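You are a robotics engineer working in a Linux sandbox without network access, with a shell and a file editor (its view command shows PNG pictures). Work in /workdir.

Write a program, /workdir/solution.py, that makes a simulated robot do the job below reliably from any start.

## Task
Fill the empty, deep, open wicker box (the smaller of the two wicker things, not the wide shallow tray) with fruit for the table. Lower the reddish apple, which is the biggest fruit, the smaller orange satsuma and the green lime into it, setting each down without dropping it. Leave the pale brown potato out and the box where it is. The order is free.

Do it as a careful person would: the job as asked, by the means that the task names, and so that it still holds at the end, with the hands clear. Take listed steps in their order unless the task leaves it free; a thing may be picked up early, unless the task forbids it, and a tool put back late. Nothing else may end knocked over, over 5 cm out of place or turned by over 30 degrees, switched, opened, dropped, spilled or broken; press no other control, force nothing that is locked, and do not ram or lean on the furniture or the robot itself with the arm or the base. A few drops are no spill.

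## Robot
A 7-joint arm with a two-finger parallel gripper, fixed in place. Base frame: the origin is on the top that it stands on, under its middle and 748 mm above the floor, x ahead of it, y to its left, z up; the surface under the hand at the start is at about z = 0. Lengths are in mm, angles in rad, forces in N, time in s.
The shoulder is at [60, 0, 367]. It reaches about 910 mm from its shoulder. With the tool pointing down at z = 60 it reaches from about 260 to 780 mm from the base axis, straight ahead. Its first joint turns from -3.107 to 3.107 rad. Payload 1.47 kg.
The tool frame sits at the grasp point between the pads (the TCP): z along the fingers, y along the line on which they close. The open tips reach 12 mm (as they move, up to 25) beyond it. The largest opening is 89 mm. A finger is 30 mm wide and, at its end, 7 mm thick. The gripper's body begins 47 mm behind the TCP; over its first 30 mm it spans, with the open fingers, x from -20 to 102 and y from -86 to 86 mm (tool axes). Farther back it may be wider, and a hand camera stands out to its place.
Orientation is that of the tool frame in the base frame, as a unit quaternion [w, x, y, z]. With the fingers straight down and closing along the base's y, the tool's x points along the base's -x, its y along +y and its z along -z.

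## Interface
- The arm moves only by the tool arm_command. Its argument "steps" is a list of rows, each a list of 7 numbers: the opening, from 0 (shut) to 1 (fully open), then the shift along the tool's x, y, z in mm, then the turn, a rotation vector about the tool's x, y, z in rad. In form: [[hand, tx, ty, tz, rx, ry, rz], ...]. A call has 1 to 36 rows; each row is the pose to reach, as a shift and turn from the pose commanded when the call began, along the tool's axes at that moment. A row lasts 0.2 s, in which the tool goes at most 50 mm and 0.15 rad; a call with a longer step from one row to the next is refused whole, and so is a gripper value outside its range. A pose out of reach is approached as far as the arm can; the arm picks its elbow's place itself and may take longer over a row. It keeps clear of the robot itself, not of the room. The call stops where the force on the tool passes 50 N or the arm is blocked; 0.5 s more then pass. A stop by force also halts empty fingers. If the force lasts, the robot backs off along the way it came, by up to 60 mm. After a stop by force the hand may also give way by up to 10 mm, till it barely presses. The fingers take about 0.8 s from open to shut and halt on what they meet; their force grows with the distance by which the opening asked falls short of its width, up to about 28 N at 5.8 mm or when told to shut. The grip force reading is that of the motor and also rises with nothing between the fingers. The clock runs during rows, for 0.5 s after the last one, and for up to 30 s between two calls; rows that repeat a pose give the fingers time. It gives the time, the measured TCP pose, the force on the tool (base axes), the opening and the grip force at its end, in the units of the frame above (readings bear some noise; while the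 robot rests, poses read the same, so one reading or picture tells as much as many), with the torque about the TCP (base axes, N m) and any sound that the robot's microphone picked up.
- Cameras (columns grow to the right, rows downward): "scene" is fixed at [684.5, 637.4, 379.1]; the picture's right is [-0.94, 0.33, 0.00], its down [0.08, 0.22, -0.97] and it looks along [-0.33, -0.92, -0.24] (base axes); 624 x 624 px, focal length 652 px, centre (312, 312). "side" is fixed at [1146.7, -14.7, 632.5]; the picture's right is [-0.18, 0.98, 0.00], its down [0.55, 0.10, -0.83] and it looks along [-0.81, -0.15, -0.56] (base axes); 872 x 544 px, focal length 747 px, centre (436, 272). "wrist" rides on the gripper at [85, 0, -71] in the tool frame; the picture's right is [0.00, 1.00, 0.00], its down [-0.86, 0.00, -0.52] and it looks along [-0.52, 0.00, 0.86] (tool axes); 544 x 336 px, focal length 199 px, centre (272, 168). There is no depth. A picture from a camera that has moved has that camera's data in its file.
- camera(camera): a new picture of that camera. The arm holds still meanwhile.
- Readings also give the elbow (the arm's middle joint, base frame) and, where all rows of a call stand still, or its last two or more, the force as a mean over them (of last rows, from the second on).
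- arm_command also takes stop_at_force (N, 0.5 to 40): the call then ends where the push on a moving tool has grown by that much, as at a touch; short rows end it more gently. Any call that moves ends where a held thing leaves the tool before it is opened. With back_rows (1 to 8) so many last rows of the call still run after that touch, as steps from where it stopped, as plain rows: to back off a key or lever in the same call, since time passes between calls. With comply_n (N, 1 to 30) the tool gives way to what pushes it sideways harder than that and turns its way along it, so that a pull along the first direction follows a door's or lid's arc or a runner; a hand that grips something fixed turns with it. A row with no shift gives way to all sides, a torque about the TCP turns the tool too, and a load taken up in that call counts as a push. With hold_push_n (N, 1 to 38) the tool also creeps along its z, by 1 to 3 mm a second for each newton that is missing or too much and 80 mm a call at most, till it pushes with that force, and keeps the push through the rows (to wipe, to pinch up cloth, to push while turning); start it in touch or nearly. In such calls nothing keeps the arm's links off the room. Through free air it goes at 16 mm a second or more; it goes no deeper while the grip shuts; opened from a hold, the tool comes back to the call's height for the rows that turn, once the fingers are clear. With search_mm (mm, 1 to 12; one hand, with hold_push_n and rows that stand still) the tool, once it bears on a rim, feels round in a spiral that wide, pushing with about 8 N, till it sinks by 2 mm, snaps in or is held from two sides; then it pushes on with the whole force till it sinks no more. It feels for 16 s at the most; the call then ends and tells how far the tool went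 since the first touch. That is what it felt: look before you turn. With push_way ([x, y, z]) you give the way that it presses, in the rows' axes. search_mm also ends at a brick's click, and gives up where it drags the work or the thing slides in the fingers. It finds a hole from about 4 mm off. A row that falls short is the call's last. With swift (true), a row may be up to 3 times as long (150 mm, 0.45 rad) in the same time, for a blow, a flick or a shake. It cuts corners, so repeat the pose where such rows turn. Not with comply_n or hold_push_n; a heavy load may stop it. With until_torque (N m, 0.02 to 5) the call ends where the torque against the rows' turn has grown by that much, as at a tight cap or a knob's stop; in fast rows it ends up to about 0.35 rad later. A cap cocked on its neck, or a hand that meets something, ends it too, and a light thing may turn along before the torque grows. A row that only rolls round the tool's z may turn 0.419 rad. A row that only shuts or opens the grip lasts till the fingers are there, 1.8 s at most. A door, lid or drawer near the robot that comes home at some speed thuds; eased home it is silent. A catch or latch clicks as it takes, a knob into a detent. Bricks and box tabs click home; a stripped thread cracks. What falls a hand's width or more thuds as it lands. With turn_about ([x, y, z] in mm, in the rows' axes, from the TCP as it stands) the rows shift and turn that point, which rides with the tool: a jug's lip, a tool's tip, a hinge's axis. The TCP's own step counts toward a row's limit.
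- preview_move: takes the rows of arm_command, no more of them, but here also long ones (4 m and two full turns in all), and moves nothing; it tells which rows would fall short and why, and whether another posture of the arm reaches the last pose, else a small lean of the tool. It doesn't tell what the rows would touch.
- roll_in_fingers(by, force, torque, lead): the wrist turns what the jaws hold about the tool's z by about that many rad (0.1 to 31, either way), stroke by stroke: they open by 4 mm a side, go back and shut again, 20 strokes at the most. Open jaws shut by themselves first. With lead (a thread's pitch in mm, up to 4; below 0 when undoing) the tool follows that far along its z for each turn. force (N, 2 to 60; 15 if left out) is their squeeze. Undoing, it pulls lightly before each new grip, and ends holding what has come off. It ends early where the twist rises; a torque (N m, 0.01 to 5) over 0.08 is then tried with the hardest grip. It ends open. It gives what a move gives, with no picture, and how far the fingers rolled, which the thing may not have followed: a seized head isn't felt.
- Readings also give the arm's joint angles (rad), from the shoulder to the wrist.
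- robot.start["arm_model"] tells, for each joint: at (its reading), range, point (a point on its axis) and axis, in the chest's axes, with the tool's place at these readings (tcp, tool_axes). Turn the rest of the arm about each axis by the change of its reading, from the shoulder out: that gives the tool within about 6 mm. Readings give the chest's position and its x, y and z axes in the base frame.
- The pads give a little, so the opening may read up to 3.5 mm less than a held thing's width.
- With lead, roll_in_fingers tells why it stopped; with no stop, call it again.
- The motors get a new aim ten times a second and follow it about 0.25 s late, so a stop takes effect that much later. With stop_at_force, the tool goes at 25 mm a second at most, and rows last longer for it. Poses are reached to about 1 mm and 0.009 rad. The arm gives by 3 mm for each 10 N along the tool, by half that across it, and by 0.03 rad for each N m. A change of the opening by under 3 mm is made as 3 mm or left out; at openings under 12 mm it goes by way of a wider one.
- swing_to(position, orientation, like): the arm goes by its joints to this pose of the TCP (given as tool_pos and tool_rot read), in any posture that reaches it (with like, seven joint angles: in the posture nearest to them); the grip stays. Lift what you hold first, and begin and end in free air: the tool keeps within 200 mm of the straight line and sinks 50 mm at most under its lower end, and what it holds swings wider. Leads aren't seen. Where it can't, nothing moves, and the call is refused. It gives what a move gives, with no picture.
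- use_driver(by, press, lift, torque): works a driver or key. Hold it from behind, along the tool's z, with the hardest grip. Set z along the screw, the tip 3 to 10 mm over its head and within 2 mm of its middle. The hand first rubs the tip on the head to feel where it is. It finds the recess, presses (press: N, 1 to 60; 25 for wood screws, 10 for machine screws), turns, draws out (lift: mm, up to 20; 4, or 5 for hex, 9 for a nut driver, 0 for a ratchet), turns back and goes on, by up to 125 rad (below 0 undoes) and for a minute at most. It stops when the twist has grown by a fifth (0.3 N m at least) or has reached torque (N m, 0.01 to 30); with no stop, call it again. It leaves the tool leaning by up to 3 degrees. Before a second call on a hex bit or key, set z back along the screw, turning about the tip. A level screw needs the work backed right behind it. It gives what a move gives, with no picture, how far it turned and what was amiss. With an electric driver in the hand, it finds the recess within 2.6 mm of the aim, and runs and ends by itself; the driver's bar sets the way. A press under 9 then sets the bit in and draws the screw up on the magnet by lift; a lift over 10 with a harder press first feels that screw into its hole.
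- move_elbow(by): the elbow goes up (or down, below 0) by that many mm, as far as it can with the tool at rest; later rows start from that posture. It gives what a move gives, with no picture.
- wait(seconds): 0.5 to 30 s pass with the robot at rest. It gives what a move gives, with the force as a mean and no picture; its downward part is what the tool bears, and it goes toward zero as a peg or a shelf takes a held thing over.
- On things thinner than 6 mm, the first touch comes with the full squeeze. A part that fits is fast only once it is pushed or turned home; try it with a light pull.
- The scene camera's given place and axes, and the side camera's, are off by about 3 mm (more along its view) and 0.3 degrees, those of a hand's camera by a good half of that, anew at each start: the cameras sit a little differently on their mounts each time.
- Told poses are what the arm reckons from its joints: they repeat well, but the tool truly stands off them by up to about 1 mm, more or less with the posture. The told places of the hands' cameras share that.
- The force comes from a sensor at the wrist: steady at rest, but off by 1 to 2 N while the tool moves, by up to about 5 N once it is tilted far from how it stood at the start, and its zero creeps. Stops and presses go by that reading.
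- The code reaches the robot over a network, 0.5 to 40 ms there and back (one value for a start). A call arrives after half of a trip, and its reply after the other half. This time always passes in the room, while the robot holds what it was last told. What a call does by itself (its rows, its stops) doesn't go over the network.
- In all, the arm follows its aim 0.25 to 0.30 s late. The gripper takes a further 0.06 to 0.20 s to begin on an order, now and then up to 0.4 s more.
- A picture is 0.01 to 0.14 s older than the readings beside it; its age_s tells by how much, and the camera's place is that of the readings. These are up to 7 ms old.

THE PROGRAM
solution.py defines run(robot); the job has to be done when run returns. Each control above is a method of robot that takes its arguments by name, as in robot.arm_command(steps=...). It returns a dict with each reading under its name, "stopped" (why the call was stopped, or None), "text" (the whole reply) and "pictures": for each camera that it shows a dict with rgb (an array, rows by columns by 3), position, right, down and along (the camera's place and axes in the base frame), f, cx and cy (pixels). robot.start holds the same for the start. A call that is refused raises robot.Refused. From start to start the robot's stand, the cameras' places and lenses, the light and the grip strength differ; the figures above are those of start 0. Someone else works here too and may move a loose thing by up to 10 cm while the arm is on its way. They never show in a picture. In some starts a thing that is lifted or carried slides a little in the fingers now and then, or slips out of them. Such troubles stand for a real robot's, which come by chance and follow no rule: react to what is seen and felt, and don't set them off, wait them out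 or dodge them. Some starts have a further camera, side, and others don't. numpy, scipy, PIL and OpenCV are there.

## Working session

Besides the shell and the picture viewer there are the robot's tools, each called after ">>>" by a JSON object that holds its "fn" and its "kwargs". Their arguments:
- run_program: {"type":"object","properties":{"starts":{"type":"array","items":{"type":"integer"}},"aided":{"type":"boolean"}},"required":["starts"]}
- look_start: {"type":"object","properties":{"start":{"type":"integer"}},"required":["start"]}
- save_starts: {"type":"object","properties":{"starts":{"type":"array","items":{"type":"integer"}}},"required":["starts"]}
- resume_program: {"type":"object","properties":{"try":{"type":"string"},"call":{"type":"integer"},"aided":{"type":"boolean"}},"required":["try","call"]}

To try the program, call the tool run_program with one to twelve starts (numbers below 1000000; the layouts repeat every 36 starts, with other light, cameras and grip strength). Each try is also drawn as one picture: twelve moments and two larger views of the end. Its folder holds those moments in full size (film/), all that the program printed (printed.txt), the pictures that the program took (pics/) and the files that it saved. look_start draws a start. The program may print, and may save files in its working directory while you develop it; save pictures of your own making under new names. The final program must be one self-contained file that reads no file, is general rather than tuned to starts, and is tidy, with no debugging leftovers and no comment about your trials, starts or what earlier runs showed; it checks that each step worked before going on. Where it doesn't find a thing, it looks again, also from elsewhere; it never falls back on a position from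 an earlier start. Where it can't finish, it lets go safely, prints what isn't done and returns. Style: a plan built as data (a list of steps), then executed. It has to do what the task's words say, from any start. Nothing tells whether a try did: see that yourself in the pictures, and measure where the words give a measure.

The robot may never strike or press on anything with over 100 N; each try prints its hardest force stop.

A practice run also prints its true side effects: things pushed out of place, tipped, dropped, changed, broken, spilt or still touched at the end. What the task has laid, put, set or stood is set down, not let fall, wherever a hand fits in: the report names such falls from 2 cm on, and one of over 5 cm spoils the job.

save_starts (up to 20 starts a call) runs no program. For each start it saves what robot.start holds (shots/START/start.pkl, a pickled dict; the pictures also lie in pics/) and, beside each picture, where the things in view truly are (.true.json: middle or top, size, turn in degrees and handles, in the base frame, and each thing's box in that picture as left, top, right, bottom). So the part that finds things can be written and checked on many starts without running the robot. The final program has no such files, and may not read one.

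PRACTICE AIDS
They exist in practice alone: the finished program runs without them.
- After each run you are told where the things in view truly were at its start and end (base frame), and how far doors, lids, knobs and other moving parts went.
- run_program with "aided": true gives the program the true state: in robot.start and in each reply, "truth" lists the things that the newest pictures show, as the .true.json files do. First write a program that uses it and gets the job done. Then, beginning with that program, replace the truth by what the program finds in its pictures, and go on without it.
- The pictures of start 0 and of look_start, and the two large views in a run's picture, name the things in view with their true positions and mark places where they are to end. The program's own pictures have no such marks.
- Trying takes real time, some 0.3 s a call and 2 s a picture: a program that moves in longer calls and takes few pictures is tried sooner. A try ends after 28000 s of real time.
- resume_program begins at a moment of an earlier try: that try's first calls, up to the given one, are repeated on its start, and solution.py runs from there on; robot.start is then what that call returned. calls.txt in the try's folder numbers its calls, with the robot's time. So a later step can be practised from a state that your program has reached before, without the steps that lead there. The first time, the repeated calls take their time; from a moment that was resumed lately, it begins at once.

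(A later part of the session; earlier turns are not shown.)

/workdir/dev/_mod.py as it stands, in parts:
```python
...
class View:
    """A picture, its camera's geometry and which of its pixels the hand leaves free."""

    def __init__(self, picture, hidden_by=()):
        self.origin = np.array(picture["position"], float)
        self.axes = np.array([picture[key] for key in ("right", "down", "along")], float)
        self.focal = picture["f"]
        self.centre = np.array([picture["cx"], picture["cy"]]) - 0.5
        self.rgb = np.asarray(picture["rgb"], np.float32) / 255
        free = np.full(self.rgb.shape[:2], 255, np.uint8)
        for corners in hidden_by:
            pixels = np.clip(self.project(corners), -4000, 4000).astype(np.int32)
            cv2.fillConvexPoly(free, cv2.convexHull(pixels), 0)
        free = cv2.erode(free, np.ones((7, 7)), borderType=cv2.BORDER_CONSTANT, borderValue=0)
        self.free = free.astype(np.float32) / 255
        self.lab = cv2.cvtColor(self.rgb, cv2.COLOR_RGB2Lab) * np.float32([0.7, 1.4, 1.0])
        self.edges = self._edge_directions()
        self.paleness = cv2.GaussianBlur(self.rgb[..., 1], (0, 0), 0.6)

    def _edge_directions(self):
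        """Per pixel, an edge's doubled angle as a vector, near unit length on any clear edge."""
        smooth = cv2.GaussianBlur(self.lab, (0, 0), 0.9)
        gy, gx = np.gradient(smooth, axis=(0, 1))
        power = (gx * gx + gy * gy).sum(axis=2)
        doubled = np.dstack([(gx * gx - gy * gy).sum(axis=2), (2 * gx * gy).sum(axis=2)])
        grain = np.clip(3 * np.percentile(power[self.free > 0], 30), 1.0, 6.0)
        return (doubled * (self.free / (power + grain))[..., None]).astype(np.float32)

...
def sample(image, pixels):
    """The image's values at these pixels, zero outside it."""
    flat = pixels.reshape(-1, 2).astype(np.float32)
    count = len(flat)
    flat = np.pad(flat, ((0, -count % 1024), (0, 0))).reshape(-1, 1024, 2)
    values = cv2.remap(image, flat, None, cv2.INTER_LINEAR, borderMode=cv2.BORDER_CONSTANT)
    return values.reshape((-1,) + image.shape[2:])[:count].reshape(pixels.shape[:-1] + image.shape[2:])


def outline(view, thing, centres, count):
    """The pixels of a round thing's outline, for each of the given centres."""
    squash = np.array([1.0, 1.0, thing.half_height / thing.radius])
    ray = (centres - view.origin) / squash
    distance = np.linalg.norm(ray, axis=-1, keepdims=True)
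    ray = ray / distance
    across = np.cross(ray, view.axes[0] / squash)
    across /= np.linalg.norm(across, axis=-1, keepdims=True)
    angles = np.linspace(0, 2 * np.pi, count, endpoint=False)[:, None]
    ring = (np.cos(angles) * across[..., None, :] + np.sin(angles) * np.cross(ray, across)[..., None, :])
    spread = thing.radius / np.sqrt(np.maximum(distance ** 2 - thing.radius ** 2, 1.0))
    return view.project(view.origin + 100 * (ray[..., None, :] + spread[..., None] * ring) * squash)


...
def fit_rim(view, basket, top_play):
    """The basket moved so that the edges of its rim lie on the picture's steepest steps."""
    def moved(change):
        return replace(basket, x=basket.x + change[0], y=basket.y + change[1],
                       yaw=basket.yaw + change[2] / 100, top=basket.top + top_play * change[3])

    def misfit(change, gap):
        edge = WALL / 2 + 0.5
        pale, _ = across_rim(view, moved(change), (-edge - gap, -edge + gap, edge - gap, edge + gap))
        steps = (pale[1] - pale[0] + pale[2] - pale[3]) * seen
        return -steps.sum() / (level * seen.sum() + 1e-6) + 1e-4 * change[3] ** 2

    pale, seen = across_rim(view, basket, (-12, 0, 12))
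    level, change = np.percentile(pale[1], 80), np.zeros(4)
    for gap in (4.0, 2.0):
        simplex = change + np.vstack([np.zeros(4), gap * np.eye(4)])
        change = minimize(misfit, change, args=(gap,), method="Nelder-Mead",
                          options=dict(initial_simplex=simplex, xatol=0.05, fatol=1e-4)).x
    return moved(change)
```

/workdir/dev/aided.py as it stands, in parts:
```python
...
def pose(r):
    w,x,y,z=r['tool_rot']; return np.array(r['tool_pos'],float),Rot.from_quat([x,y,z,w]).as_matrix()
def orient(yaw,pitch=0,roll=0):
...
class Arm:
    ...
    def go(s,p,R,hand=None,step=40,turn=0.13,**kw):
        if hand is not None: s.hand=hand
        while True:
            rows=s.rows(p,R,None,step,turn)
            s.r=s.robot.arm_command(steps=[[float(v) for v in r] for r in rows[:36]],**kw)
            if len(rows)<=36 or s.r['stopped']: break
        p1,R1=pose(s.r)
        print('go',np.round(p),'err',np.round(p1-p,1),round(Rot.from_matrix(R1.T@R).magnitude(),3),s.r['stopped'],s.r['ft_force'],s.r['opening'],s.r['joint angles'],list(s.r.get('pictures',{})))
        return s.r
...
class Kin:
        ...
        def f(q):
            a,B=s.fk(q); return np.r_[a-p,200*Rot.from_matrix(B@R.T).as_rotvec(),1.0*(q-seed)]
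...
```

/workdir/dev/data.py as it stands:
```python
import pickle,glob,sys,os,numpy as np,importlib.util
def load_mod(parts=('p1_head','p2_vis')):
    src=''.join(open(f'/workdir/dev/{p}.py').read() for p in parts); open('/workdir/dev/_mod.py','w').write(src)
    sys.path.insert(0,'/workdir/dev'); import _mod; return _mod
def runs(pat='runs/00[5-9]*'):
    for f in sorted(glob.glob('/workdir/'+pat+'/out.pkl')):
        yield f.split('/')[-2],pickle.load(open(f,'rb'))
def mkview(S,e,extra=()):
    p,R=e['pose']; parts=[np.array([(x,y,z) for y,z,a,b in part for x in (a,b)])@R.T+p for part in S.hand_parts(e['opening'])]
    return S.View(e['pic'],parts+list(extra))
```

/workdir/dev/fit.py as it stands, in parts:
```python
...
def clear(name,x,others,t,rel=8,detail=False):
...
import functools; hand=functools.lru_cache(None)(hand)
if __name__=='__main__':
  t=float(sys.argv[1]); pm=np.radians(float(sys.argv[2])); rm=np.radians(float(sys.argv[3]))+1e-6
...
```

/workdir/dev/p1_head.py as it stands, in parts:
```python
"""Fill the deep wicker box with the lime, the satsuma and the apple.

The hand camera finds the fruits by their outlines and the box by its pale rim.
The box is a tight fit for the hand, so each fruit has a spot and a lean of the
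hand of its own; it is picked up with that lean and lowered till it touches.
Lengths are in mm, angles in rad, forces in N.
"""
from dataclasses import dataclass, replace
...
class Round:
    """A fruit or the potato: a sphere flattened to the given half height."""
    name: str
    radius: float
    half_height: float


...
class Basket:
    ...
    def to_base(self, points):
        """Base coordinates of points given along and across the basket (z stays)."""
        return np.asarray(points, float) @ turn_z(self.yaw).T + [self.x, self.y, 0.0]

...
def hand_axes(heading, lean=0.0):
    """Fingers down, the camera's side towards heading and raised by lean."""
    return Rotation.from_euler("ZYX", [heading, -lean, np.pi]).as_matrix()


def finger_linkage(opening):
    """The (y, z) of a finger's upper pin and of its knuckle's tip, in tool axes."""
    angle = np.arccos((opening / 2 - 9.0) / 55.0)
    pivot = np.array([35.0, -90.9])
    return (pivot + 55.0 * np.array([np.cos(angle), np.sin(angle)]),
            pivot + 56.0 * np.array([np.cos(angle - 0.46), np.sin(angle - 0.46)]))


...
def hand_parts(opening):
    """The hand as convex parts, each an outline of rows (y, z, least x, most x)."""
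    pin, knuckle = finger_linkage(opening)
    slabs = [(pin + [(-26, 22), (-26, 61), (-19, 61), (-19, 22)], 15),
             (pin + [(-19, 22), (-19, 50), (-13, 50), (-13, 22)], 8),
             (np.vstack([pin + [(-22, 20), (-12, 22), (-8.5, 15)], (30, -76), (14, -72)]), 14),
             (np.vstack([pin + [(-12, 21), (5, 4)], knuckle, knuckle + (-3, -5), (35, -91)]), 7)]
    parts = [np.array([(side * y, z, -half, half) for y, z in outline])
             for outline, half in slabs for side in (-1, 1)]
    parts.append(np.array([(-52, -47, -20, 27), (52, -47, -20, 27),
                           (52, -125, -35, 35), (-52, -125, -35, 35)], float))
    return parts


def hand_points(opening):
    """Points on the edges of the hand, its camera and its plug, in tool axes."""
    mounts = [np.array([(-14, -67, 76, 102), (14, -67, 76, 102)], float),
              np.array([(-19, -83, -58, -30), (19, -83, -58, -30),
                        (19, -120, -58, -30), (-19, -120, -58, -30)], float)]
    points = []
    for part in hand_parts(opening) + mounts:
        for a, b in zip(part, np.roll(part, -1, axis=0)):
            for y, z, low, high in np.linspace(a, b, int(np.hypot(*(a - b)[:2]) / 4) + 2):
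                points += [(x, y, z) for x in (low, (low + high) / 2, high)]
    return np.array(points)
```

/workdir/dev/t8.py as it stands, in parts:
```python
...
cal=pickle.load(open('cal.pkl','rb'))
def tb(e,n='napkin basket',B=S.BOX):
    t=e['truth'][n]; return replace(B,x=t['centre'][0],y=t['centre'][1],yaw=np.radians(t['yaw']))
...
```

```bash
cd /workdir/dev; cat > t12.py <<'E'
import pickle,numpy as np
rows=pickle.load(open('rows.pkl','rb'))
keys=('dist','coarse','score','scale','obl','h20','h50','s50','s85')
print(' '*26,*['%-17s'%k for k in keys])
for tpl in ('lime','satsuma','apple','potato'):
    for true in ('lime','satsuma','apple','potato','none'):
        l=[r for r in rows if r['tpl']==tpl and r['true']==true and r['vis']>.85 and r['steep']>.65]
        best={}
        if true!='none':
            for r in l:
                k=r['run'],r['view']
                if k not in best or r['score']>best[k]['score']: best[k]=r
            l=list(best.values())
        if not l: continue
        print('%-8s %-8s %5d'%(tpl,true,len(l)),*[' '.join(('%5.0f' if k[0]=='h' else '%5.1f' if k=='dist' else '%5.2f')%x for x in np.percentile([r[k] for r in l],[0,50,100]))+'|' for k in keys])
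l=sorted([r for r in rows if r['true']=='none'],key=lambda r:-r['score'])[:15]
for r in l: print(r['run'],r['view'],r['tpl'],r['p'].round(),*['%s %.2f'%(k,r[k]) for k in keys+('vis','steep')])
E
python t12.py
```

```text
                           dist              coarse            score             scale             obl               h20               h50               s50               s85              
lime     lime       123   0.0   0.8   3.9|  0.53  0.84  0.93|  0.77  0.90  0.96|  0.97  0.99  1.03|  0.02  0.05  0.06|    65    72    79|    70    78    91|  0.65  0.81  0.91|  0.81  0.91  0.96|
lime     satsuma    145   0.0   1.2   9.7|  0.53  0.80  0.94|  0.60  0.92  0.96|  0.94  1.06  1.10|  0.00  0.02  0.07|    18    27    52|    21    31    58|  0.22  0.83  0.94|  0.49  0.92  0.98|
lime     apple      101   4.4  13.6  21.9|  0.27  0.55  0.71|  0.38  0.59  0.79|  0.95  1.01  1.05|  0.01  0.05  0.15|     7    19    33|    15    23    46|  0.42  0.77  0.88|  0.65  0.87  0.95|
lime     potato      27   8.5  13.1  18.8|  0.42  0.52  0.65|  0.42  0.61  0.68|  1.00  1.03  1.07|  0.05  0.07  0.12|    28    36    43|    32    38    50|  0.24  0.45  0.74|  0.50  0.65  0.89|
lime     none       385  22.1 177.6 504.7|  0.25  0.33  0.54|  0.21  0.33  0.70|  0.90  1.01  1.09|  0.00  0.03  0.14|  -145    26    53|  -142    28    58|  0.16  0.70  0.93|  0.19  0.79  1.00|
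satsuma  lime       123   0.2   1.7   5.8|  0.45  0.73  0.91|  0.70  0.86  0.97|  0.91  0.94  1.00|  0.01  0.05  0.08|    61    71    79|    68    77    91|  0.66  0.81  0.92|  0.81  0.91  0.97|
satsuma  satsuma    145   0.1   1.2   4.9|  0.58  0.87  0.94|  0.66  0.92  0.96|  0.96  1.00  1.03|  0.00  0.01  0.03|    18    27    51|    21    31    58|  0.26  0.84  0.94|  0.53  0.92  0.98|
satsuma  apple      105   0.3  11.1  21.8|  0.26  0.55  0.72|  0.39  0.60  0.77|  0.93  1.01  1.09|  0.00  0.05  0.13|    10    19    36|    15    23    46|  0.42  0.78  0.88|  0.64  0.87  0.95|
satsuma  potato      28   4.7   9.8  21.6|  0.30  0.56  0.70|  0.31  0.67  0.79|  0.98  1.04  1.11|  0.01  0.04  0.09|    25    34    41|    29    37    48|  0.32  0.51  0.80|  0.57  0.70  0.90|
satsuma  none       368  22.4 182.4 504.3|  0.25  0.31  0.53|  0.12  0.32  0.71|  0.88  1.01  1.08|  0.00  0.03  0.13|  -145    26    51|  -142    28    58|  0.06  0.70  0.94|  0.20  0.77  1.00|
apple    lime       100   6.7  12.6  21.7|  0.26  0.35  0.58|  0.30  0.42  0.63|  0.88  0.97  1.05|  0.01  0.06  0.15|    22    26    32|    27    44    74|  0.59  0.80  0.90|  0.74  0.90  0.97|
apple    satsuma    130   3.7  13.7  21.6|  0.25  0.42  0.61|  0.34  0.54  0.68|  0.87  0.95  1.05|  0.02  0.11  0.17|    14    23    32|    20    27    46|  0.58  0.80  0.91|  0.69  0.91  0.98|
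apple    apple      117   0.2   1.4   5.3|  0.47  0.72  0.89|  0.61  0.84  0.95|  0.92  0.98  1.04|  0.00  0.02  0.07|    10    20    39|    18    24    45|  0.52  0.76  0.90|  0.68  0.86  0.95|
apple    potato      28   0.9  10.0  17.7|  0.29  0.48  0.57|  0.52  0.67  0.76|  0.86  0.94  0.97|  0.04  0.08  0.16|    25    29    34|    31    35    41|  0.52  0.58  0.70|  0.76  0.83  0.90|
apple    none       314  22.2 185.2 496.4|  0.25  0.32  0.47|  0.21  0.35  0.66|  0.93  1.02  1.10|  0.00  0.03  0.18|  -160    26    45|  -110    28    55|  0.02  0.71  0.91|  0.03  0.78  0.99|
potato   lime       114   6.5  12.6  17.7|  0.25  0.37  0.61|  0.35  0.49  0.74|  0.88  0.95  1.04|  0.01  0.08  0.15|    22    26    35|    31    69    78|  0.60  0.78  0.91|  0.78  0.90  0.97|
potato   satsuma    138   1.1  11.2  20.4|  0.29  0.46  0.65|  0.32  0.58  0.84|  0.78  0.94  1.02|  0.03  0.12  0.19|    15    24    32|    21    28    52|  0.43  0.81  0.92|  0.70  0.91  0.98|
potato   apple      114   0.3   2.4   7.5|  0.38  0.75  0.92|  0.60  0.83  0.95|  0.95  1.02  1.12|  0.00  0.02  0.07|    11    20    39|    18    24    45|  0.51  0.76  0.91|  0.68  0.86  0.95|
potato   potato      28   0.7   3.0   5.8|  0.36  0.52  0.61|  0.59  0.72  0.77|  0.90  0.94  0.96|  0.05  0.06  0.09|    29    31    37|    33    36    43|  0.46  0.57  0.68|  0.70  0.78  0.82|
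potato   none       325  23.2 186.8 506.6|  0.25  0.30  0.47|  0.20  0.32  0.63|  0.92  1.01  1.07|  0.00  0.03  0.13|  -165    26    45|  -127    28    55|  0.02  0.70  0.91|  0.03  0.77  0.99|
005_start4 survey0 satsuma [ 855. -466.   22.] dist 589.03 coarse 0.38 score 0.77 scale 0.98 obl 0.20 h20 30.78 h50 35.42 s50 0.24 s85 0.38 vis 1.00 steep 0.60
005_start11 survey0 satsuma [ 863. -395.   22.] dist 544.10 coarse 0.55 score 0.76 scale 0.95 obl 0.14 h20 -87.84 h50 21.03 s50 0.10 s85 0.33 vis 0.81 steep 0.64
005_start2 survey0 lime [ 865. -400.   22.] dist 549.00 coarse 0.60 score 0.73 scale 0.95 obl 0.10 h20 13.20 h50 17.08 s50 0.25 s85 0.45 vis 0.81 steep 0.64
005_start1 survey0 lime [ 830. -436.   22.] dist 550.00 coarse 0.58 score 0.71 scale 1.01 obl 0.14 h20 3.78 h50 12.75 s50 0.14 s85 0.33 vis 1.00 steep 0.63
005_start1 survey0 satsuma [ 830. -436.   22.] dist 550.07 coarse 0.52 score 0.71 scale 0.97 obl 0.15 h20 3.37 h50 12.73 s50 0.14 s85 0.33 vis 1.00 steep 0.63
005_start2 survey0 satsuma [ 870. -402.   22.] dist 553.70 coarse 0.55 score 0.71 scale 1.00 obl 0.14 h20 12.34 h50 17.23 s50 0.25 s85 0.48 vis 0.71 steep 0.63
006_start17 around_apple satsuma [507.  13.  22.] dist 31.91 coarse 0.34 score 0.71 scale 0.88 obl 0.12 h20 5.23 h50 12.27 s50 0.56 s85 0.89 vis 1.00 steep 0.75
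006_start15 box_end lime [ 899. -363.   22.] dist 228.67 coarse 0.52 score 0.70 scale 0.97 obl 0.12 h20 -37.14 h50 7.65 s50 0.16 s85 0.35 vis 0.67 steep 0.78
005_start11 box_before_lime lime [ 864. -398.   22.] dist 546.95 coarse 0.52 score 0.70 scale 0.94 obl 0.11 h20 -102.35 h50 19.69 s50 0.18 s85 0.37 vis 0.65 steep 0.78
006_start17 around_apple lime [506.  13.  22.] dist 32.62 coarse 0.42 score 0.70 scale 0.92 obl 0.12 h20 4.71 h50 12.38 s50 0.56 s85 0.90 vis 1.00 steep 0.75
006_start15 box_before_apple lime [ 898. -362.   22.] dist 238.15 coarse 0.53 score 0.69 scale 0.95 obl 0.10 h20 -32.87 h50 11.39 s50 0.17 s85 0.38 vis 0.67 steep 0.78
006_start15 box_before_lime lime [ 898. -362.   22.] dist 545.89 coarse 0.55 score 0.69 scale 0.93 obl 0.07 h20 -32.31 h50 12.08 s50 0.18 s85 0.40 vis 0.68 steep 0.78
005_start11 survey0 lime [ 861. -394.   22.] dist 541.93 coarse 0.55 score 0.69 scale 0.97 obl 0.10 h20 -65.80 h50 21.02 s50 0.10 s85 0.33 vis 0.89 steep 0.64
005_start11 box_before_apple lime [ 862. -397.   22.] dist 237.37 coarse 0.49 score 0.69 scale 0.91 obl 0.07 h20 -89.67 h50 20.36 s50 0.15 s85 0.38 vis 0.67 steep 0.78
006_start15 box_end satsuma [ 900. -363.   22.] dist 229.50 coarse 0.43 score 0.68 scale 0.92 obl 0.14 h20 -40.98 h50 6.90 s50 0.15 s85 0.32 vis 0.65 steep 0.78
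```

```bash
cd /workdir; cat > solution.py <<'E'
"""Fill the deep wicker box with the lime, the satsuma and the apple.

The hand camera finds the fruits by their outlines and the box by its pale rim.
The box is a tight fit for the hand, so each fruit has a spot and a lean of the
hand of its own; it is picked up with that lean and lowered till it touches.
Lengths are in mm, angles in rad, forces in N.
"""
from collections import Counter
from dataclasses import dataclass, replace
from itertools import product

import cv2
import numpy as np
from scipy.optimize import least_squares, minimize
from scipy.spatial.transform import Rotation

UP = np.array([0.0, 0.0, 1.0])


def turn_z(angle):
    cos, sin = np.cos(angle), np.sin(angle)
    return np.array([[cos, -sin, 0.0], [sin, cos, 0.0], [0.0, 0.0, 1.0]])


def wrapped(angle, period=2 * np.pi):
    return (angle + period / 2) % period - period / 2


def bearing(point):
    return np.arctan2(point[1], point[0])


def at_height(point, z):
    return np.array([point[0], point[1], z], float)


# ---------------------------------------------------------------- the things

@dataclass(frozen=True)
class Round:
    """A fruit or the potato: a sphere flattened to the given half height.

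    looks holds the usual value and the play of its hue (degrees), its
    saturation and the clarity of its outline.
    """
    name: str
    radius: float
    half_height: float
    looks: tuple

    def scaled(self, scale):
        return replace(self, radius=self.radius * scale, half_height=self.half_height * scale)


@dataclass(frozen=True)
class Basket:
    """An open wicker basket: half its outer sides, its depth, its rim's middle and its yaw."""
    half: tuple
    depth: float
    top: float
    x: float = 0.0
    y: float = 0.0
    yaw: float = 0.0

    @property
    def middle(self):
        return np.array([self.x, self.y, self.top])

    @property
    def floor(self):
        return self.top - self.depth

    @property
    def inner(self):
        return np.array(self.half) - WALL

    @property
    def heading(self):
        """The direction across the basket that leads away from the robot."""
        return self.yaw + np.pi / 2

    def to_base(self, points):
        """Base coordinates of points given along and across the basket (z stays)."""
        return np.asarray(points, float) @ turn_z(self.yaw).T + [self.x, self.y, 0.0]

    def to_local(self, points):
        return (np.asarray(points, float) - [self.x, self.y, 0.0]) @ turn_z(self.yaw)

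    def covers(self, points):
        return np.all(np.abs(self.to_local(points)[..., :2]) < self.inner, axis=-1)

    def shift_from(self, other):
        """About how far the rim's ends lie from those of the other."""
        return np.hypot(self.x - other.x, self.y - other.y) + self.half[0] * abs(self.yaw - other.yaw)


LIME = Round("lime", 26.0, 22.0, ((80, 9), (0.85, 0.10), (0.90, 0.10)))
SATSUMA = Round("satsuma", 28.0, 22.5, ((33, 12), (0.87, 0.18), (0.90, 0.10)))
APPLE = Round("apple", 36.0, 30.5, ((26, 9), (0.80, 0.10), (0.87, 0.10)))
POTATO = Round("potato", 34.0, 23.0, ((37, 5), (0.67, 0.08), (0.70, 0.09)))
FRUITS = (LIME, SATSUMA, APPLE)
POTATO_HALF_LENGTH = 45.0
BOX = Basket((98.5, 73.5), 87.0, 103.0)
TRAY = Basket((193.5, 133.5), 54.0, 62.0)
WALL = 10.0
SIDES = ((0, -1), (0, 1), (1, -1), (1, 1))


# ------------------------------------------------------------------ the hand

FULL_OPENING = 88.8
HAND_CAMERA = np.array([85.0, 0.0, -71.0])
CAMERA_SLANT = 0.543
HAND_LENGTH = 247.0
PAST_MIDDLE = 14.0


def hand_axes(heading, lean):
    """Fingers down, the camera's side towards heading and raised by lean."""
    return Rotation.from_euler("ZYX", [heading, -lean, np.pi]).as_matrix()


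def camera_pose(place, heading, lean=CAMERA_SLANT):
    """The tool's pose that puts the camera at place; it looks straight down by default."""
    axes = hand_axes(heading, lean)
    return place - axes @ HAND_CAMERA, axes


def finger_linkage(opening):
    """The (y, z) of a finger's upper pin and of its knuckle's tip, in tool axes."""
    angle = np.arccos((opening / 2 - 9.0) / 55.0)
    pivot = np.array([35.0, -90.9])
    return (pivot + 55.0 * np.array([np.cos(angle), np.sin(angle)]),
            pivot + 56.0 * np.array([np.cos(angle - 0.46), np.sin(angle - 0.46)]))


def usual_hold(fruit):
    """The fruit's middle in tool axes when the shut finger tips reach well past it."""
    tips = finger_linkage(2 * fruit.radius)[0][1] + 61.0
    return np.array([0.0, 0.0, tips - PAST_MIDDLE])


def hand_parts(opening):
    """The hand as convex parts, each an outline of rows (y, z, least x, most x)."""
    pin, knuckle = finger_linkage(opening)
    slabs = [(pin + [(-26, 22), (-26, 61), (-19, 61), (-19, 22)], 15),
             (pin + [(-19, 22), (-19, 50), (-13, 50), (-13, 22)], 8),
             (np.vstack([pin + [(-22, 20), (-12, 22), (-8.5, 15)], (30, -76), (14, -72)]), 14),
             (np.vstack([pin + [(-12, 21), (5, 4)], knuckle, knuckle + (-3, -5), (35, -91)]), 7)]
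    parts = [np.array([(side * y, z, -half, half) for y, z in outline])
             for outline, half in slabs for side in (-1, 1)]
    parts.append(np.array([(-52, -47, -20, 27), (52, -47, -20, 27),
                           (52, -125, -35, 35), (-52, -125, -35, 35)], float))
    return parts


def hand_points(opening):
    """Points on the edges of the hand, its camera and its plug, in tool axes."""
    mounts = [np.array([(-14, -67, 76, 102), (14, -67, 76, 102)], float),
              np.array([(-19, -83, -58, -30), (19, -83, -58, -30),
                        (19, -120, -58, -30), (-19, -120, -58, -30)], float)]
    points = []
    for part in hand_parts(opening) + mounts:
        for a, b in zip(part, np.roll(part, -1, axis=0)):
            for y, z, low, high in np.linspace(a, b, int(np.hypot(*(a - b)[:2]) / 4) + 2):
                points += [(x, y, z) for x in (low, (low + high) / 2, high)]
    return np.array(points)


# ------------------------------------------------- room for the hand to go down

def wall_gaps(points, basket, inside):
    """The room between the points and a basket's walls, all the way down from above."""
    local = basket.to_local(points)
    if inside:
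        room = np.array([basket.inner[side] - sign * local[:, side] for side, sign in SIDES])
    else:
        room = (np.abs(local[:, :2]) - basket.half).max(axis=1)[None]
    above = points[:, 2] - basket.top
    return list(np.where(above > 0, np.hypot(np.maximum(room, 0), above), room).min(axis=1))


def round_gap(points, thing, centre):
    """The room between the points and a round thing, all the way down from above."""
    radius = POTATO_HALF_LENGTH if thing is POTATO else thing.radius
    above = np.maximum(points[:, 2] - centre[2], 0) * radius / thing.half_height
    return np.hypot(np.linalg.norm((points - centre)[:, :2], axis=1), above).min() - radius


# A spot is a fruit's place along and across the box, the hand's turn and its lean.
SPOTS = {LIME: (7.0, -35.0, 0.0, 0.03), SATSUMA: (41.0, 18.0, -0.77, 0.35), APPLE: (-36.0, 14.0, 0.75, 0.31)}
SPOT_LIMITS = np.array([(-60.0, -37.0, -1.2, -0.05), (60.0, 37.0, 1.2, 0.38)])
RELEASE_PLAY = 8.0


def spot_pose(box, fruit, spot, hold):
    """The tool's pose that has the held fruit on its spot, and the fruit's middle there."""
    along, across, turn, lean = spot
    centre = box.to_base([along, across, box.floor + fruit.half_height])
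    axes = hand_axes(box.heading + turn, lean)
    return centre - axes @ hold, axes, centre


def arrange(box, contents, spots, holds):
    """Spots that leave room to lower the fruits in turn: the given ones if they still do."""
    hands = {fruit: hand_points(2 * fruit.radius + RELEASE_PLAY - 1) for fruit in spots}

    def gaps(flat):
        lying, found = dict(contents), []
        for fruit, spot in zip(spots, flat.reshape(-1, 4)):
            position, axes, centre = spot_pose(box, fruit, spot, holds[fruit])
            points = hands[fruit] @ axes.T + position
            found += wall_gaps(points, box, True) + list(box.inner - np.abs(spot[:2]) - fruit.radius + 2)
            for other, place in lying.items():
                apart = np.linalg.norm((centre - place)[:2]) - fruit.radius - other.radius + 2
                found += [round_gap(points, other, place), apart]
            lying[fruit] = centre
        return np.array(found)

    low, high = np.tile(SPOT_LIMITS, len(spots))
    best = np.concatenate(list(spots.values()))
    seeds = [np.clip(best, low + 1e-3, high - 1e-3), *np.random.default_rng(0).uniform(low, high, (25, len(low)))]
    for seed, enough in zip(seeds, [3.0] + [1.5] * 25):
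        if gaps(best).min() >= enough:
            break
        tried = least_squares(lambda flat: np.maximum(7 - gaps(flat), 0) ** 2, seed, bounds=(low, high),
                              x_scale=high - low, max_nfev=30).x
        best = max(best, tried, key=lambda flat: gaps(flat).min())
    return dict(zip(spots, best.reshape(-1, 4)))


# -------------------------------------------------------------------- vision

class View:
    """A picture, its camera's geometry and which of its pixels the hand leaves free."""

    def __init__(self, picture, mount_error, hidden_by):
        self.axes = np.array([picture[key] for key in ("right", "down", "along")], float)
        self.origin = np.array(picture["position"], float) + mount_error @ self.axes
        self.focal = picture["f"]
        self.centre = np.array([picture["cx"], picture["cy"]]) - 0.5
        self.rgb = np.asarray(picture["rgb"], np.float32) / 255
        self.lab = cv2.cvtColor(self.rgb, cv2.COLOR_RGB2Lab) * np.float32([0.7, 1.4, 1.0])
        self.paleness = cv2.GaussianBlur(self.rgb[..., 1], (0, 0), 0.6)
        self.free = np.pad(np.ones(np.subtract(self.paleness.shape, 6), np.float32), 3)
        for corners in hidden_by:
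            self.hide(self.project(corners))
        self.edges = self._edge_directions()

    def hide(self, pixels):
        hull = cv2.convexHull(np.clip(pixels, -4000, 4000).astype(np.int32))
        cv2.fillConvexPoly(self.free, hull, 0)
        cv2.polylines(self.free, [hull], True, 0, 6)

    def _edge_directions(self):
        """Per pixel, an edge's doubled angle as a vector, near unit length on any clear edge."""
        gy, gx = np.gradient(cv2.GaussianBlur(self.lab, (0, 0), 0.9), axis=(0, 1))
        power = (gx * gx + gy * gy).sum(axis=2)
        doubled = np.dstack([(gx * gx - gy * gy).sum(axis=2), (2 * gx * gy).sum(axis=2)])
        grain = np.clip(3 * np.percentile(power[self.free > 0], 30), 1.0, 6.0)
        return (doubled * (self.free / (power + grain))[..., None]).astype(np.float32)

    def project(self, points):
        local = (np.asarray(points) - self.origin) @ self.axes.T
        return self.centre + self.focal * local[..., :2] / np.maximum(local[..., 2:], 1.0)


def sample(image, pixels):
    """The image's values at these pixels, zero outside it."""
    flat = pixels.reshape(-1, 2).astype(np.float32)
    count = len(flat)
    flat = np.pad(flat, ((0, 1024 - count % 1024), (0, 0))).reshape(-1, 1024, 2)
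    values = cv2.remap(image, flat, None, cv2.INTER_LINEAR, borderMode=cv2.BORDER_CONSTANT)
    return values.reshape((-1,) + image.shape[2:])[:count].reshape(pixels.shape[:-1] + image.shape[2:])


def grid(span, step):
    """Offsets (rows by columns by 2) that cover a square."""
    line = np.arange(-span, span + step / 2, step)
    return np.dstack(np.meshgrid(line, line))


def outline(view, thing, centres, count):
    """The pixels of a round thing's outline, for each of the given centres."""
    squash = np.array([1.0, 1.0, thing.half_height / thing.radius])
    ray = (centres - view.origin) / squash
    distance = np.linalg.norm(ray, axis=-1, keepdims=True)
    ray = ray / distance
    across = np.cross(ray, view.axes[0] / squash)
    across /= np.linalg.norm(across, axis=-1, keepdims=True)
    angles = np.linspace(0, 2 * np.pi, count, endpoint=False)[:, None]
    ring = np.cos(angles) * across[..., None, :] + np.sin(angles) * np.cross(ray, across)[..., None, :]
    spread = thing.radius / np.sqrt(np.maximum(distance ** 2 - thing.radius ** 2, 1.0))
    return view.project(view.origin + 100 * (ray[..., None, :] + spread[..., None] * ring) * squash)


def clarity(view, pixels, blur):
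    """How well the picture's edges run along each outline: 1 at best, about 0 by chance."""
    tangent = np.roll(pixels, 1, axis=-2) - np.roll(pixels, -1, axis=-2)
    tx, ty = tangent[..., 0], tangent[..., 1]
    found = sample(cv2.GaussianBlur(view.edges, (0, 0), blur), pixels)
    agreement = ((ty * ty - tx * tx) * found[..., 0] - 2 * tx * ty * found[..., 1]) / (tx * tx + ty * ty + 1e-9)
    return agreement.mean(axis=-1) / np.maximum(sample(view.free, pixels).mean(axis=-1), 0.75)


def trace_outline(view, thing, centre):
    """Follow the edge near the expected outline: the line of sight, the scale and the pixels."""
    scales = np.linspace(0.7, 1.3, 41)
    angles = np.linspace(0, 2 * np.pi, 64, endpoint=False)
    waves = np.column_stack([np.ones(64), np.cos(angles), np.sin(angles), np.cos(2 * angles), np.sin(2 * angles)])
    pixels = np.stack([outline(view, thing.scaled(scale), centre, 64) for scale in scales], axis=1)
    profiles = sample(cv2.GaussianBlur(view.lab, (0, 0), 0.7), pixels)
    steps = np.linalg.norm(np.gradient(profiles, axis=1), axis=2) * (sample(view.free, pixels) > 0.99)
    fit = expected = np.array([1.0, 0, 0, 0, 0])
    for band in (0.12, 0.08, 0.05):
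        near = steps * np.exp(-0.5 * ((scales - (waves @ fit)[:, None]) / band) ** 2)
        edge, strength = scales[near.argmax(axis=1)], near.max(axis=1)
        weight = np.minimum(strength / (np.median(strength) + 1e-6), 1.0)
        fit = least_squares(lambda shape: np.append(weight * (waves @ shape - edge), 0.7 * (shape - expected)),
                            fit, loss="soft_l1", f_scale=0.02).x
    traced = np.array([[np.interp(scale, scales, pixels[k, :, axis]) for axis in (0, 1)]
                       for k, scale in enumerate(waves @ fit)])
    rays = np.column_stack([(traced - view.centre) / view.focal, np.ones(64)]) @ view.axes
    rays /= np.linalg.norm(rays, axis=1, keepdims=True)
    sight = np.linalg.norm(np.roll(rays, 1, axis=0) - np.roll(rays, -1, axis=0), axis=1) @ rays
    return sight / np.linalg.norm(sight), fit[0], traced


def mismatch(view, thing, scale, traced):
    """How unlike the thing a traced outline and its colours are, in squared units of play."""
    middle = traced.mean(axis=0)
    pixels = middle + np.array([0.45, 0.6, 0.75, 0.85])[:, None, None] * (traced - middle)
    colours = sample(view.rgb, pixels)[sample(view.free, pixels) > 0.99]
    if len(colours) < 100:
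        return np.inf
    red, green, blue = colours.T
    hue = np.median(np.degrees(np.arctan2(np.sqrt(3) * (green - blue), 2 * red - green - blue)))
    saturation = np.percentile(1 - colours.min(axis=1) / (colours.max(axis=1) + 1e-6), 70)
    usual, play = np.transpose(thing.looks + ((1.0, 0.045),))
    return np.sum(((np.array([hue, saturation, clarity(view, traced, 1.0), scale]) - usual) / play) ** 2)


@dataclass(frozen=True, eq=False)
class Sighting:
    thing: Round
    centre: np.ndarray
    scale: float
    mismatch: float


def sightings_of(view, thing, ground):
    """The likeliest places of a thing that rests on one of these points (rows by columns)."""
    centres = ground + thing.half_height * UP
    rays = view.origin - centres
    usable = (sample(view.free, view.project(centres)) > 0.5) & (rays[..., 2] > 0.55 * np.linalg.norm(rays, axis=-1))
    blur = np.clip(0.06 * thing.radius * view.focal / view.origin[2], 0.8, 2.5)
    scores = np.zeros(usable.shape, np.float32)
    scores[usable] = clarity(view, outline(view, thing, centres[usable], 32), blur)
    peaks = (scores > 0.28) & (scores >= cv2.dilate(scores, np.ones((11, 11))))
    for centre in centres[peaks][np.argsort(-scores[peaks])[:7]]:
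        for _ in range(2):
            sight, scale, traced = trace_outline(view, thing, centre)
            centre = view.origin + sight * (centre[2] - view.origin[2]) / sight[2]
        yield Sighting(thing, centre, scale, mismatch(view, thing, scale, traced))


def find_rounds(view, things, ground, last_places):
    """Each thing in view, by the best match first; in doubt a thing is where it was."""
    def doubt(sighting):
        moved = np.linalg.norm(sighting.centre - last_places.get(sighting.thing, np.inf))
        return sighting.mismatch + min(moved / 10, 2) ** 2

    found = {}
    for sighting in sorted((s for thing in things for s in sightings_of(view, thing, ground)), key=doubt):
        apart = all(np.linalg.norm(sighting.centre - other.centre) > 0.8 * (sighting.thing.radius + thing.radius)
                    for thing, other in found.items())
        if apart and sighting.thing not in found and doubt(sighting) < 18:
            found[sighting.thing] = sighting
    return found


def rim_contrast(pale, dark):
    return np.tanh(8 * (pale - dark) / (pale + dark + 0.1))


def search_rim(view, basket, middle, span):
    """The best place for the basket's pale rim within span of middle, or None."""
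    step, best_score, best = 3.0, 0.45, None
    margin = int(basket.half[0] / step)
    count = int(span / step) + margin
    lens = np.array([[view.focal, 0, view.centre[0]], [0, view.focal, view.centre[1]], [0, 0, 1]]) @ view.axes
    for yaw in np.arange(0, np.pi, 3.3 / basket.half[0]):
        frame = replace(basket, x=middle[0], y=middle[1], yaw=yaw)
        corner = frame.to_base([-count * step, -count * step, basket.top])
        warp = lens @ np.column_stack([turn_z(yaw)[:, :2] * step, corner - view.origin])
        plan, free = (cv2.warpPerspective(image, warp, (2 * count + 1,) * 2,
                                          flags=cv2.WARP_INVERSE_MAP | cv2.INTER_LINEAR)
                      for image in (view.paleness, view.free))
        sums, seen = [], []
        for side, sign in SIDES:
            inward, axis = sign * round(WALL / step), 1 - side
            contrast = (0.7 * rim_contrast(plan, np.roll(plan, inward, axis))
                        + 0.3 * rim_contrast(plan, np.roll(plan, -inward, axis)))
            usable = free * np.roll(free, inward, axis)
            window = np.roll((1, int(2 * basket.inner[1 - side] / step) | 1), side)
            to_middle = -sign * round((basket.half[side] - WALL / 2) / step)
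            sums.append(np.roll(cv2.blur(contrast * usable, window), to_middle, axis))
            seen.append(np.roll(cv2.blur(usable, window), to_middle, axis))
        scores = rim_score(np.array(sums), np.array(seen), 3.3)[margin:-margin, margin:-margin]
        if scores.max() > best_score:
            row, column = np.array(np.unravel_index(scores.argmax(), scores.shape)) + margin - count
            x, y, _ = frame.to_base([column * step, row * step, 0])
            best_score, best = scores.max(), replace(frame, x=x, y=y)
    if best is None:
        return None
    return replace(best, yaw=bearing(best.middle) - np.pi / 2 + wrapped(best.heading - bearing(best.middle), np.pi))


def rim_score(sums, seen, sides_wanted):
    """The mean contrast along a rim, with extra weight on the weakest side in sight."""
    mean = sums.sum(axis=0) / np.maximum(seen.sum(axis=0), sides_wanted)
    weakest = np.where(seen > 0.25, sums / (seen + 1e-6), 1.0).min(axis=0)
    return (mean + np.minimum(mean, weakest)) / 2


def across_rim(view, basket, offsets):
    """Paleness by offset from the rim's middle line, side and place along it; and what is in sight."""
    points = np.full((len(offsets), 4, 60, 3), basket.top)
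    for k, (side, sign) in enumerate(SIDES):
        points[:, k, :, side] = sign * (basket.half[side] - WALL / 2 + np.array(offsets)[:, None])
        points[:, k, :, 1 - side] = np.linspace(-0.95, 0.95, 60) * basket.inner[1 - side]
    pixels = view.project(basket.to_base(points))
    return sample(view.paleness, pixels), sample(view.free, pixels).min(axis=0)


def rim_shows(view, basket):
    """Whether the part of the rim that is in sight lies where the basket has it."""
    (inside, rim, outside), seen = across_rim(view, basket, (-9, 0, 9))
    contrast = 0.7 * rim_contrast(rim, inside) + 0.3 * rim_contrast(rim, outside)
    return rim_score((contrast * seen).mean(axis=1), seen.mean(axis=1), 1.5) > 0.5


def fit_rim(view, basket, free_height):
    """The basket moved so that the edges of its rim lie on the picture's steepest steps."""
    def moved(change):
        return replace(basket, x=basket.x + change[0], y=basket.y + change[1],
                       yaw=basket.yaw + change[2] / 100, top=basket.top + free_height * change[3])

    def misfit(change, gap):
        edge = WALL / 2 + 0.5
        pale, _ = across_rim(view, moved(change), (-edge - gap, -edge + gap, edge - gap, edge + gap))
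        steps = (pale[1] - pale[0] + pale[2] - pale[3]) * seen
        return -steps.sum() / (level * seen.sum() + 1e-6) + 1e-4 * change[3] ** 2

    (_, rim, _), seen = across_rim(view, basket, (-12, 0, 12))
    level, change = np.percentile(rim, 80), np.zeros(4)
    for gap in (4.0, 2.0):
        simplex = change + np.vstack([np.zeros(4), gap * np.eye(4)])
        change = minimize(misfit, change, args=(gap,), method="Nelder-Mead",
                          options=dict(initial_simplex=simplex, xatol=0.05, fatol=1e-4)).x
    return moved(change)


# ------------------------------------------------------------------- the arm

CRUISE_HEIGHT = 200.0


class Setback(Exception):
    """A step did not work."""


class Arm:
    """Straight moves, swings, the grip and the hand's camera, with the latest readings."""

    def __init__(self, robot):
        self.robot = robot
        self.reading = robot.start
        self.grip = 1.0
        self.mount_error = np.zeros(3)

    @property
    def position(self):
        return np.array(self.reading["tool_pos"], float)

    @property
    def axes(self):
        return Rotation.from_quat(np.roll(self.reading["tool_rot"], -1)).as_matrix()

    @property
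    def opening(self):
        return float(np.clip(self.reading["opening"], 0.0, FULL_OPENING))

    def try_move(self, position, axes, step=30.0, **guard):
        """Go in a straight line; False where a stop or the arm's reach ends it short."""
        while True:
            shift = self.axes.T @ (position - self.position)
            turn = Rotation.from_matrix(self.axes.T @ axes).as_rotvec()
            count = int(max(np.linalg.norm(shift) / step, np.linalg.norm(turn) / 0.13)) + 1
            rows = [[self.grip, *(np.append(shift, turn) * k / count).tolist()] for k in range(1, count + 1)]
            before = self.position
            self.reading = self.robot.arm_command(steps=rows[:36], **guard)
            if self.reading["stopped"]:
                return False
            if count <= 36 or np.linalg.norm(self.position - before) < step:
                return np.linalg.norm(self.position - position) < 5.0

    def move(self, position, axes, step=30.0):
        if not self.try_move(position, axes, step):
            raise Setback(self.reading["stopped"] or "a pose was out of reach")

    def rise(self):
        if self.position[2] < CRUISE_HEIGHT - 15:
            self.move(at_height(self.position, CRUISE_HEIGHT), self.axes, 20.0)

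    def swing(self, position, axes):
        """Go high over the table to a pose, with the elbow up and the camera's side outward."""
        self.rise()
        outward = bearing(position)
        posture = [outward, 0.2, 0.0, 1.8, 0.0, 1.0, wrapped(outward - bearing(axes[:, 0]))]
        try:
            self.reading = self.robot.swing_to(
                position=position.tolist(), orientation=np.roll(Rotation.from_matrix(axes).as_quat(), 1).tolist(),
                like=[float(angle) for angle in posture])
        except self.robot.Refused:
            self.move(position, axes)
        if self.reading["stopped"]:
            raise Setback(self.reading["stopped"])

    def set_opening(self, opening):
        self.grip = min(opening / FULL_OPENING, 1.0)
        self.reading = self.robot.arm_command(steps=[[self.grip, 0, 0, 0, 0, 0, 0]] * 4)

    def look(self):
        picture = self.robot.camera(camera="wrist")["pictures"]["wrist"]
        corners = [np.array([(x, y, z) for y, z, *sides in part for x in sides]) for part in hand_parts(self.opening)]
        return View(picture, self.mount_error, [part @ self.axes.T + self.position for part in corners])


# ------------------------------------------------------------------- the job

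# Places to look at the table from: the camera's bearing, its distance from the base and its height.
LOOKOUTS = [(0.0, 600, 560), (-0.6, 600, 560), (0.6, 600, 560),
            *product((0.0, -0.55, -1.1, 1.1, 0.55), (430, 720), (420,))]
HOVER = 115.0


class Job:
    """What is known of the table, and the steps of the work."""

    def __init__(self, robot):
        self.arm = Arm(robot)
        self.box = self.tray = None
        self.calibrated = False
        self.places = {}
        self.spots = dict(SPOTS)
        self.holds = {fruit: usual_hold(fruit) for fruit in FRUITS}
        self.held = None
        self.held_scale = 1.0
        self.pick_pose = None
        self.last_trace = {}
        self.failed_grasps = []

    # What is where

    def in_box(self, thing):
        return self.box is not None and thing in self.places and bool(self.box.covers(self.places[thing]))

    def set_box(self, box):
        """Note the box's place; what lies in it goes along."""
        for thing in filter(self.in_box, list(self.places)):
            self.places[thing] = box.to_base(self.box.to_local(self.places[thing]))
        self.box = box

    def note_rounds(self, view, middle, span):
        """Find the round things within span of middle and note their places."""
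        offsets = grid(span, 4.0)
        ground = np.dstack([offsets + middle[:2], np.zeros(offsets.shape[:2])])
        for basket in filter(None, (self.tray, self.box)):
            ground[basket.covers(ground), 2] = basket.floor
        things = [thing for thing in FRUITS + (POTATO,) if thing is not self.held]
        found = find_rounds(view, things, ground, self.places)
        for thing, sighting in found.items():
            self.places[thing] = self.last_trace[thing] = sighting.centre
        return found

    def look_from(self, outward, distance, height):
        self.go_to(*camera_pose(turn_z(outward) @ [distance, 0, height], outward, 0.32))
        view = self.look()
        return view, at_height(view.origin, 0) - turn_z(outward) @ [0.15 * height, 0, 0]

    def survey_box(self):
        """Look over the table till the box shows, and note what else is in view."""
        for lookout in LOOKOUTS:
            view, middle = self.look_from(*lookout)
            box = search_rim(view, BOX, middle, 450)
            if box:
                self.set_box(box)
                self.tray = search_rim(view, TRAY, box.middle, 200) or self.tray
            self.note_rounds(view, middle, 460)
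            if box:
                return
        raise Setback("the box was not found")

    def look_into_box(self, turn=0.0):
        """Measure the box from straight above, and note what lies in and around it."""
        for _ in range(4):
            if self.box is None:
                self.survey_box()
            expected, heading = self.box, self.box.heading + turn
            self.go_to(*camera_pose(expected.middle + turn_z(heading) @ [-45, 0, 250], heading))
            view = self.look()
            box = search_rim(view, expected, expected.middle, 130)
            if box is None:
                self.survey_box()
                continue
            self.set_box(fit_rim(view, box, True))
            if self.box.shift_from(expected) < 30:
                self.tray = search_rim(view, TRAY, box.middle, 200) or self.tray
                self.note_rounds(view, box.middle, 260)
                return view
        raise Setback("the box could not be measured")

    def calibrate(self):
        """Learn how the camera sits on its mount from two looks at the box, turned far apart."""
        looks = [(self.look_into_box(turn).axes, self.box.middle) for turn in (1.0, -1.0)]

        def misfit(guess):
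            error, middle = guess[:3], guess[3:]
            return np.concatenate([seen + error @ axes - middle for axes, seen in looks]
                                  + [0.25 * error, [0.4 * (middle[2] - BOX.top)]])

        error, (x, y, top) = least_squares(misfit, np.append(np.zeros(3), self.box.middle)).x.reshape(2, 3)
        if np.linalg.norm(error[:2]) < 8:
            self.arm.mount_error, self.calibrated = error, True
            self.set_box(replace(self.box, x=x, y=y, top=top))

    def rearrange(self, fruit):
        """Make sure that this fruit and those after it have room in the box."""
        contents = {thing: self.places[thing] for thing in self.places if self.in_box(thing)}
        coming = [later for later in FRUITS[FRUITS.index(fruit):] if later not in contents]
        self.spots.update(arrange(self.box, contents, {later: self.spots[later] for later in coming}, self.holds))

    # The hand and what it holds

    def has_grip(self, fruit):
        return 2 * fruit.half_height - 16 < self.arm.opening < 2 * fruit.radius + 6

    def check_hold(self):
        """Raise a setback if the held fruit has left the fingers."""
        if self.arm.reading["stopped"]:
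            self.arm.set_opening(0.0)
        if not self.has_grip(self.held):
            fruit, self.held = self.held, None
            self.last_trace[fruit] = self.arm.position
            raise Setback(f"the {fruit.name} slipped out of the fingers")

    def carry(self, position, axes, step=25.0):
        arrived = self.arm.try_move(position, axes, step)
        reason = self.arm.reading["stopped"] or "a pose was out of reach"
        self.check_hold()
        if not arrived:
            raise Setback(reason)

    def go_to(self, position, axes):
        """Go to a pose high over the table, rising first."""
        if self.held is None:
            self.arm.swing(position, axes)
            return
        if self.arm.position[2] < CRUISE_HEIGHT - 15:
            self.carry(at_height(self.arm.position, CRUISE_HEIGHT), self.arm.axes)
        self.carry(position, axes)

    def look(self):
        """A picture; where a fruit is held, note how it sits in the fingers and leave it out."""
        view = self.arm.look()
        if self.held:
            fruit, position, axes = self.held.scaled(self.held_scale), self.arm.position, self.arm.axes
            holds = self.holds[self.held] + np.insert(grid(16, 2.0).reshape(-1, 2), 1, 0.0, axis=1)
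            centres = holds @ axes.T + position
            scores = clarity(view, outline(view, fruit, centres, 48), 2.0)
            centre = centres[np.argmax(scores - 0.004 * np.linalg.norm(holds - self.holds[self.held], axis=1))]
            sight, scale, traced = trace_outline(view, fruit, centre)
            if clarity(view, traced, 1.0) > 0.35:
                centre = view.origin + sight * np.linalg.norm(centre - view.origin) / scale
                self.holds[self.held] = axes.T @ (centre - position) * [1, 0, 1]
            view.hide(traced)
        return view

    def choose_grasp(self, fruit):
        """The hand's axes and opening that leave room around the fruit and suit the arm."""
        centre, (_, _, turn, lean) = self.places[fruit], self.spots[fruit]
        hands = {opening: hand_points(opening) for opening in (FULL_OPENING, min(2 * fruit.radius + 12, FULL_OPENING))}

        def cost(grasp):
            heading, tilt, opening = grasp
            axes = hand_axes(heading, tilt)
            position = centre - axes @ usual_hold(fruit)
            points = hands[opening] @ axes.T + position
            gaps = [round_gap(points, thing, place) for thing, place in self.places.items() if thing is not fruit]
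            for basket in filter(None, (self.tray, self.box)):
                gaps += wall_gaps(points, basket, basket.covers(centre))
            wrist = np.linalg.norm((position - HAND_LENGTH * axes[:, 2])[:2])
            failures = sum(np.linalg.norm(place - centre) < 15 and abs(wrapped(failed - heading)) < 0.5
                           for place, failed in self.failed_grasps)
            return (max(15 - min(gaps), 0) ** 2 + 0.3 * max(360 - wrist, wrist - 700, 0) + 200 * failures
                    + 2 * abs(wrapped(heading - self.box.heading - turn)) + 30 * abs(tilt - lean)
                    + 0.5 * (FULL_OPENING - opening))

        headings = bearing(centre) + np.linspace(-1.8, 1.8, 25)
        heading, tilt, opening = min(product(headings, (lean, 0.0, -0.2, 0.3), hands), key=cost)
        return hand_axes(heading, tilt), opening

    def release(self):
        """Open just enough to free the fruit, and rise straight out."""
        self.arm.set_opening(self.arm.opening + RELEASE_PLAY)
        self.last_trace[self.held], self.held = self.arm.position, None
        self.arm.rise()

    def let_go(self):
        """Put a fruit that is still held back where it was taken, and get the hand clear."""
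        if self.held:
            position, axes = self.pick_pose
            self.go_to(at_height(position, CRUISE_HEIGHT), axes)
            self.carry(position + HOVER * UP, axes)
            self.arm.try_move(position - 20 * UP, axes, 4.0, stop_at_force=4)
            self.release()
        self.arm.rise()
        self.arm.set_opening(FULL_OPENING)

    # The steps of the plan

    def locate_box(self):
        if not self.calibrated:
            self.calibrate()
        else:
            self.look_into_box()

    def find(self, fruit):
        """Look for a fruit whose place is not known: near its last trace first, then all over."""
        lookouts = list(LOOKOUTS)
        if fruit in self.last_trace:
            trace = self.last_trace[fruit]
            lookouts.insert(0, (bearing(trace), np.clip(np.hypot(*trace[:2]) + 40, 430, 720), 420))
        for lookout in lookouts:
            if fruit in self.places:
                return
            self.note_rounds(*self.look_from(*lookout), 460)
        for turn in (1.0, -1.0):
            if fruit not in self.places:
                self.look_into_box(turn)
        if fruit not in self.places:
            raise Setback(f"the {fruit.name} was not found")

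    def pick_up(self, fruit):
        """Hover, look, go down around the fruit, look again and only then shut the fingers."""
        self.holds[fruit] = usual_hold(fruit)
        self.rearrange(fruit)
        for _ in range(6):
            self.find(fruit)
            if self.in_box(fruit):
                return
            sighting = self.reach_around(fruit)
            if sighting:
                break
        else:
            raise Setback(f"the fingers did not get around the {fruit.name}")
        self.pick_pose = self.arm.position, self.arm.axes
        self.arm.set_opening(0.0)
        if not self.has_grip(fruit):
            self.arm.set_opening(FULL_OPENING)
            raise Setback(f"the fingers did not close on the {fruit.name}")
        self.held, self.held_scale = fruit, sighting.scale
        self.holds[fruit] = self.arm.axes.T @ (self.places.pop(fruit) - self.arm.position) * [1, 0, 1]
        self.carry(at_height(self.arm.position, CRUISE_HEIGHT), self.arm.axes)

    def reach_around(self, fruit):
        """Bring the open fingers around the fruit; its sighting there, or None to try anew."""
        expected = self.places[fruit]
        axes, opening = self.choose_grasp(fruit)
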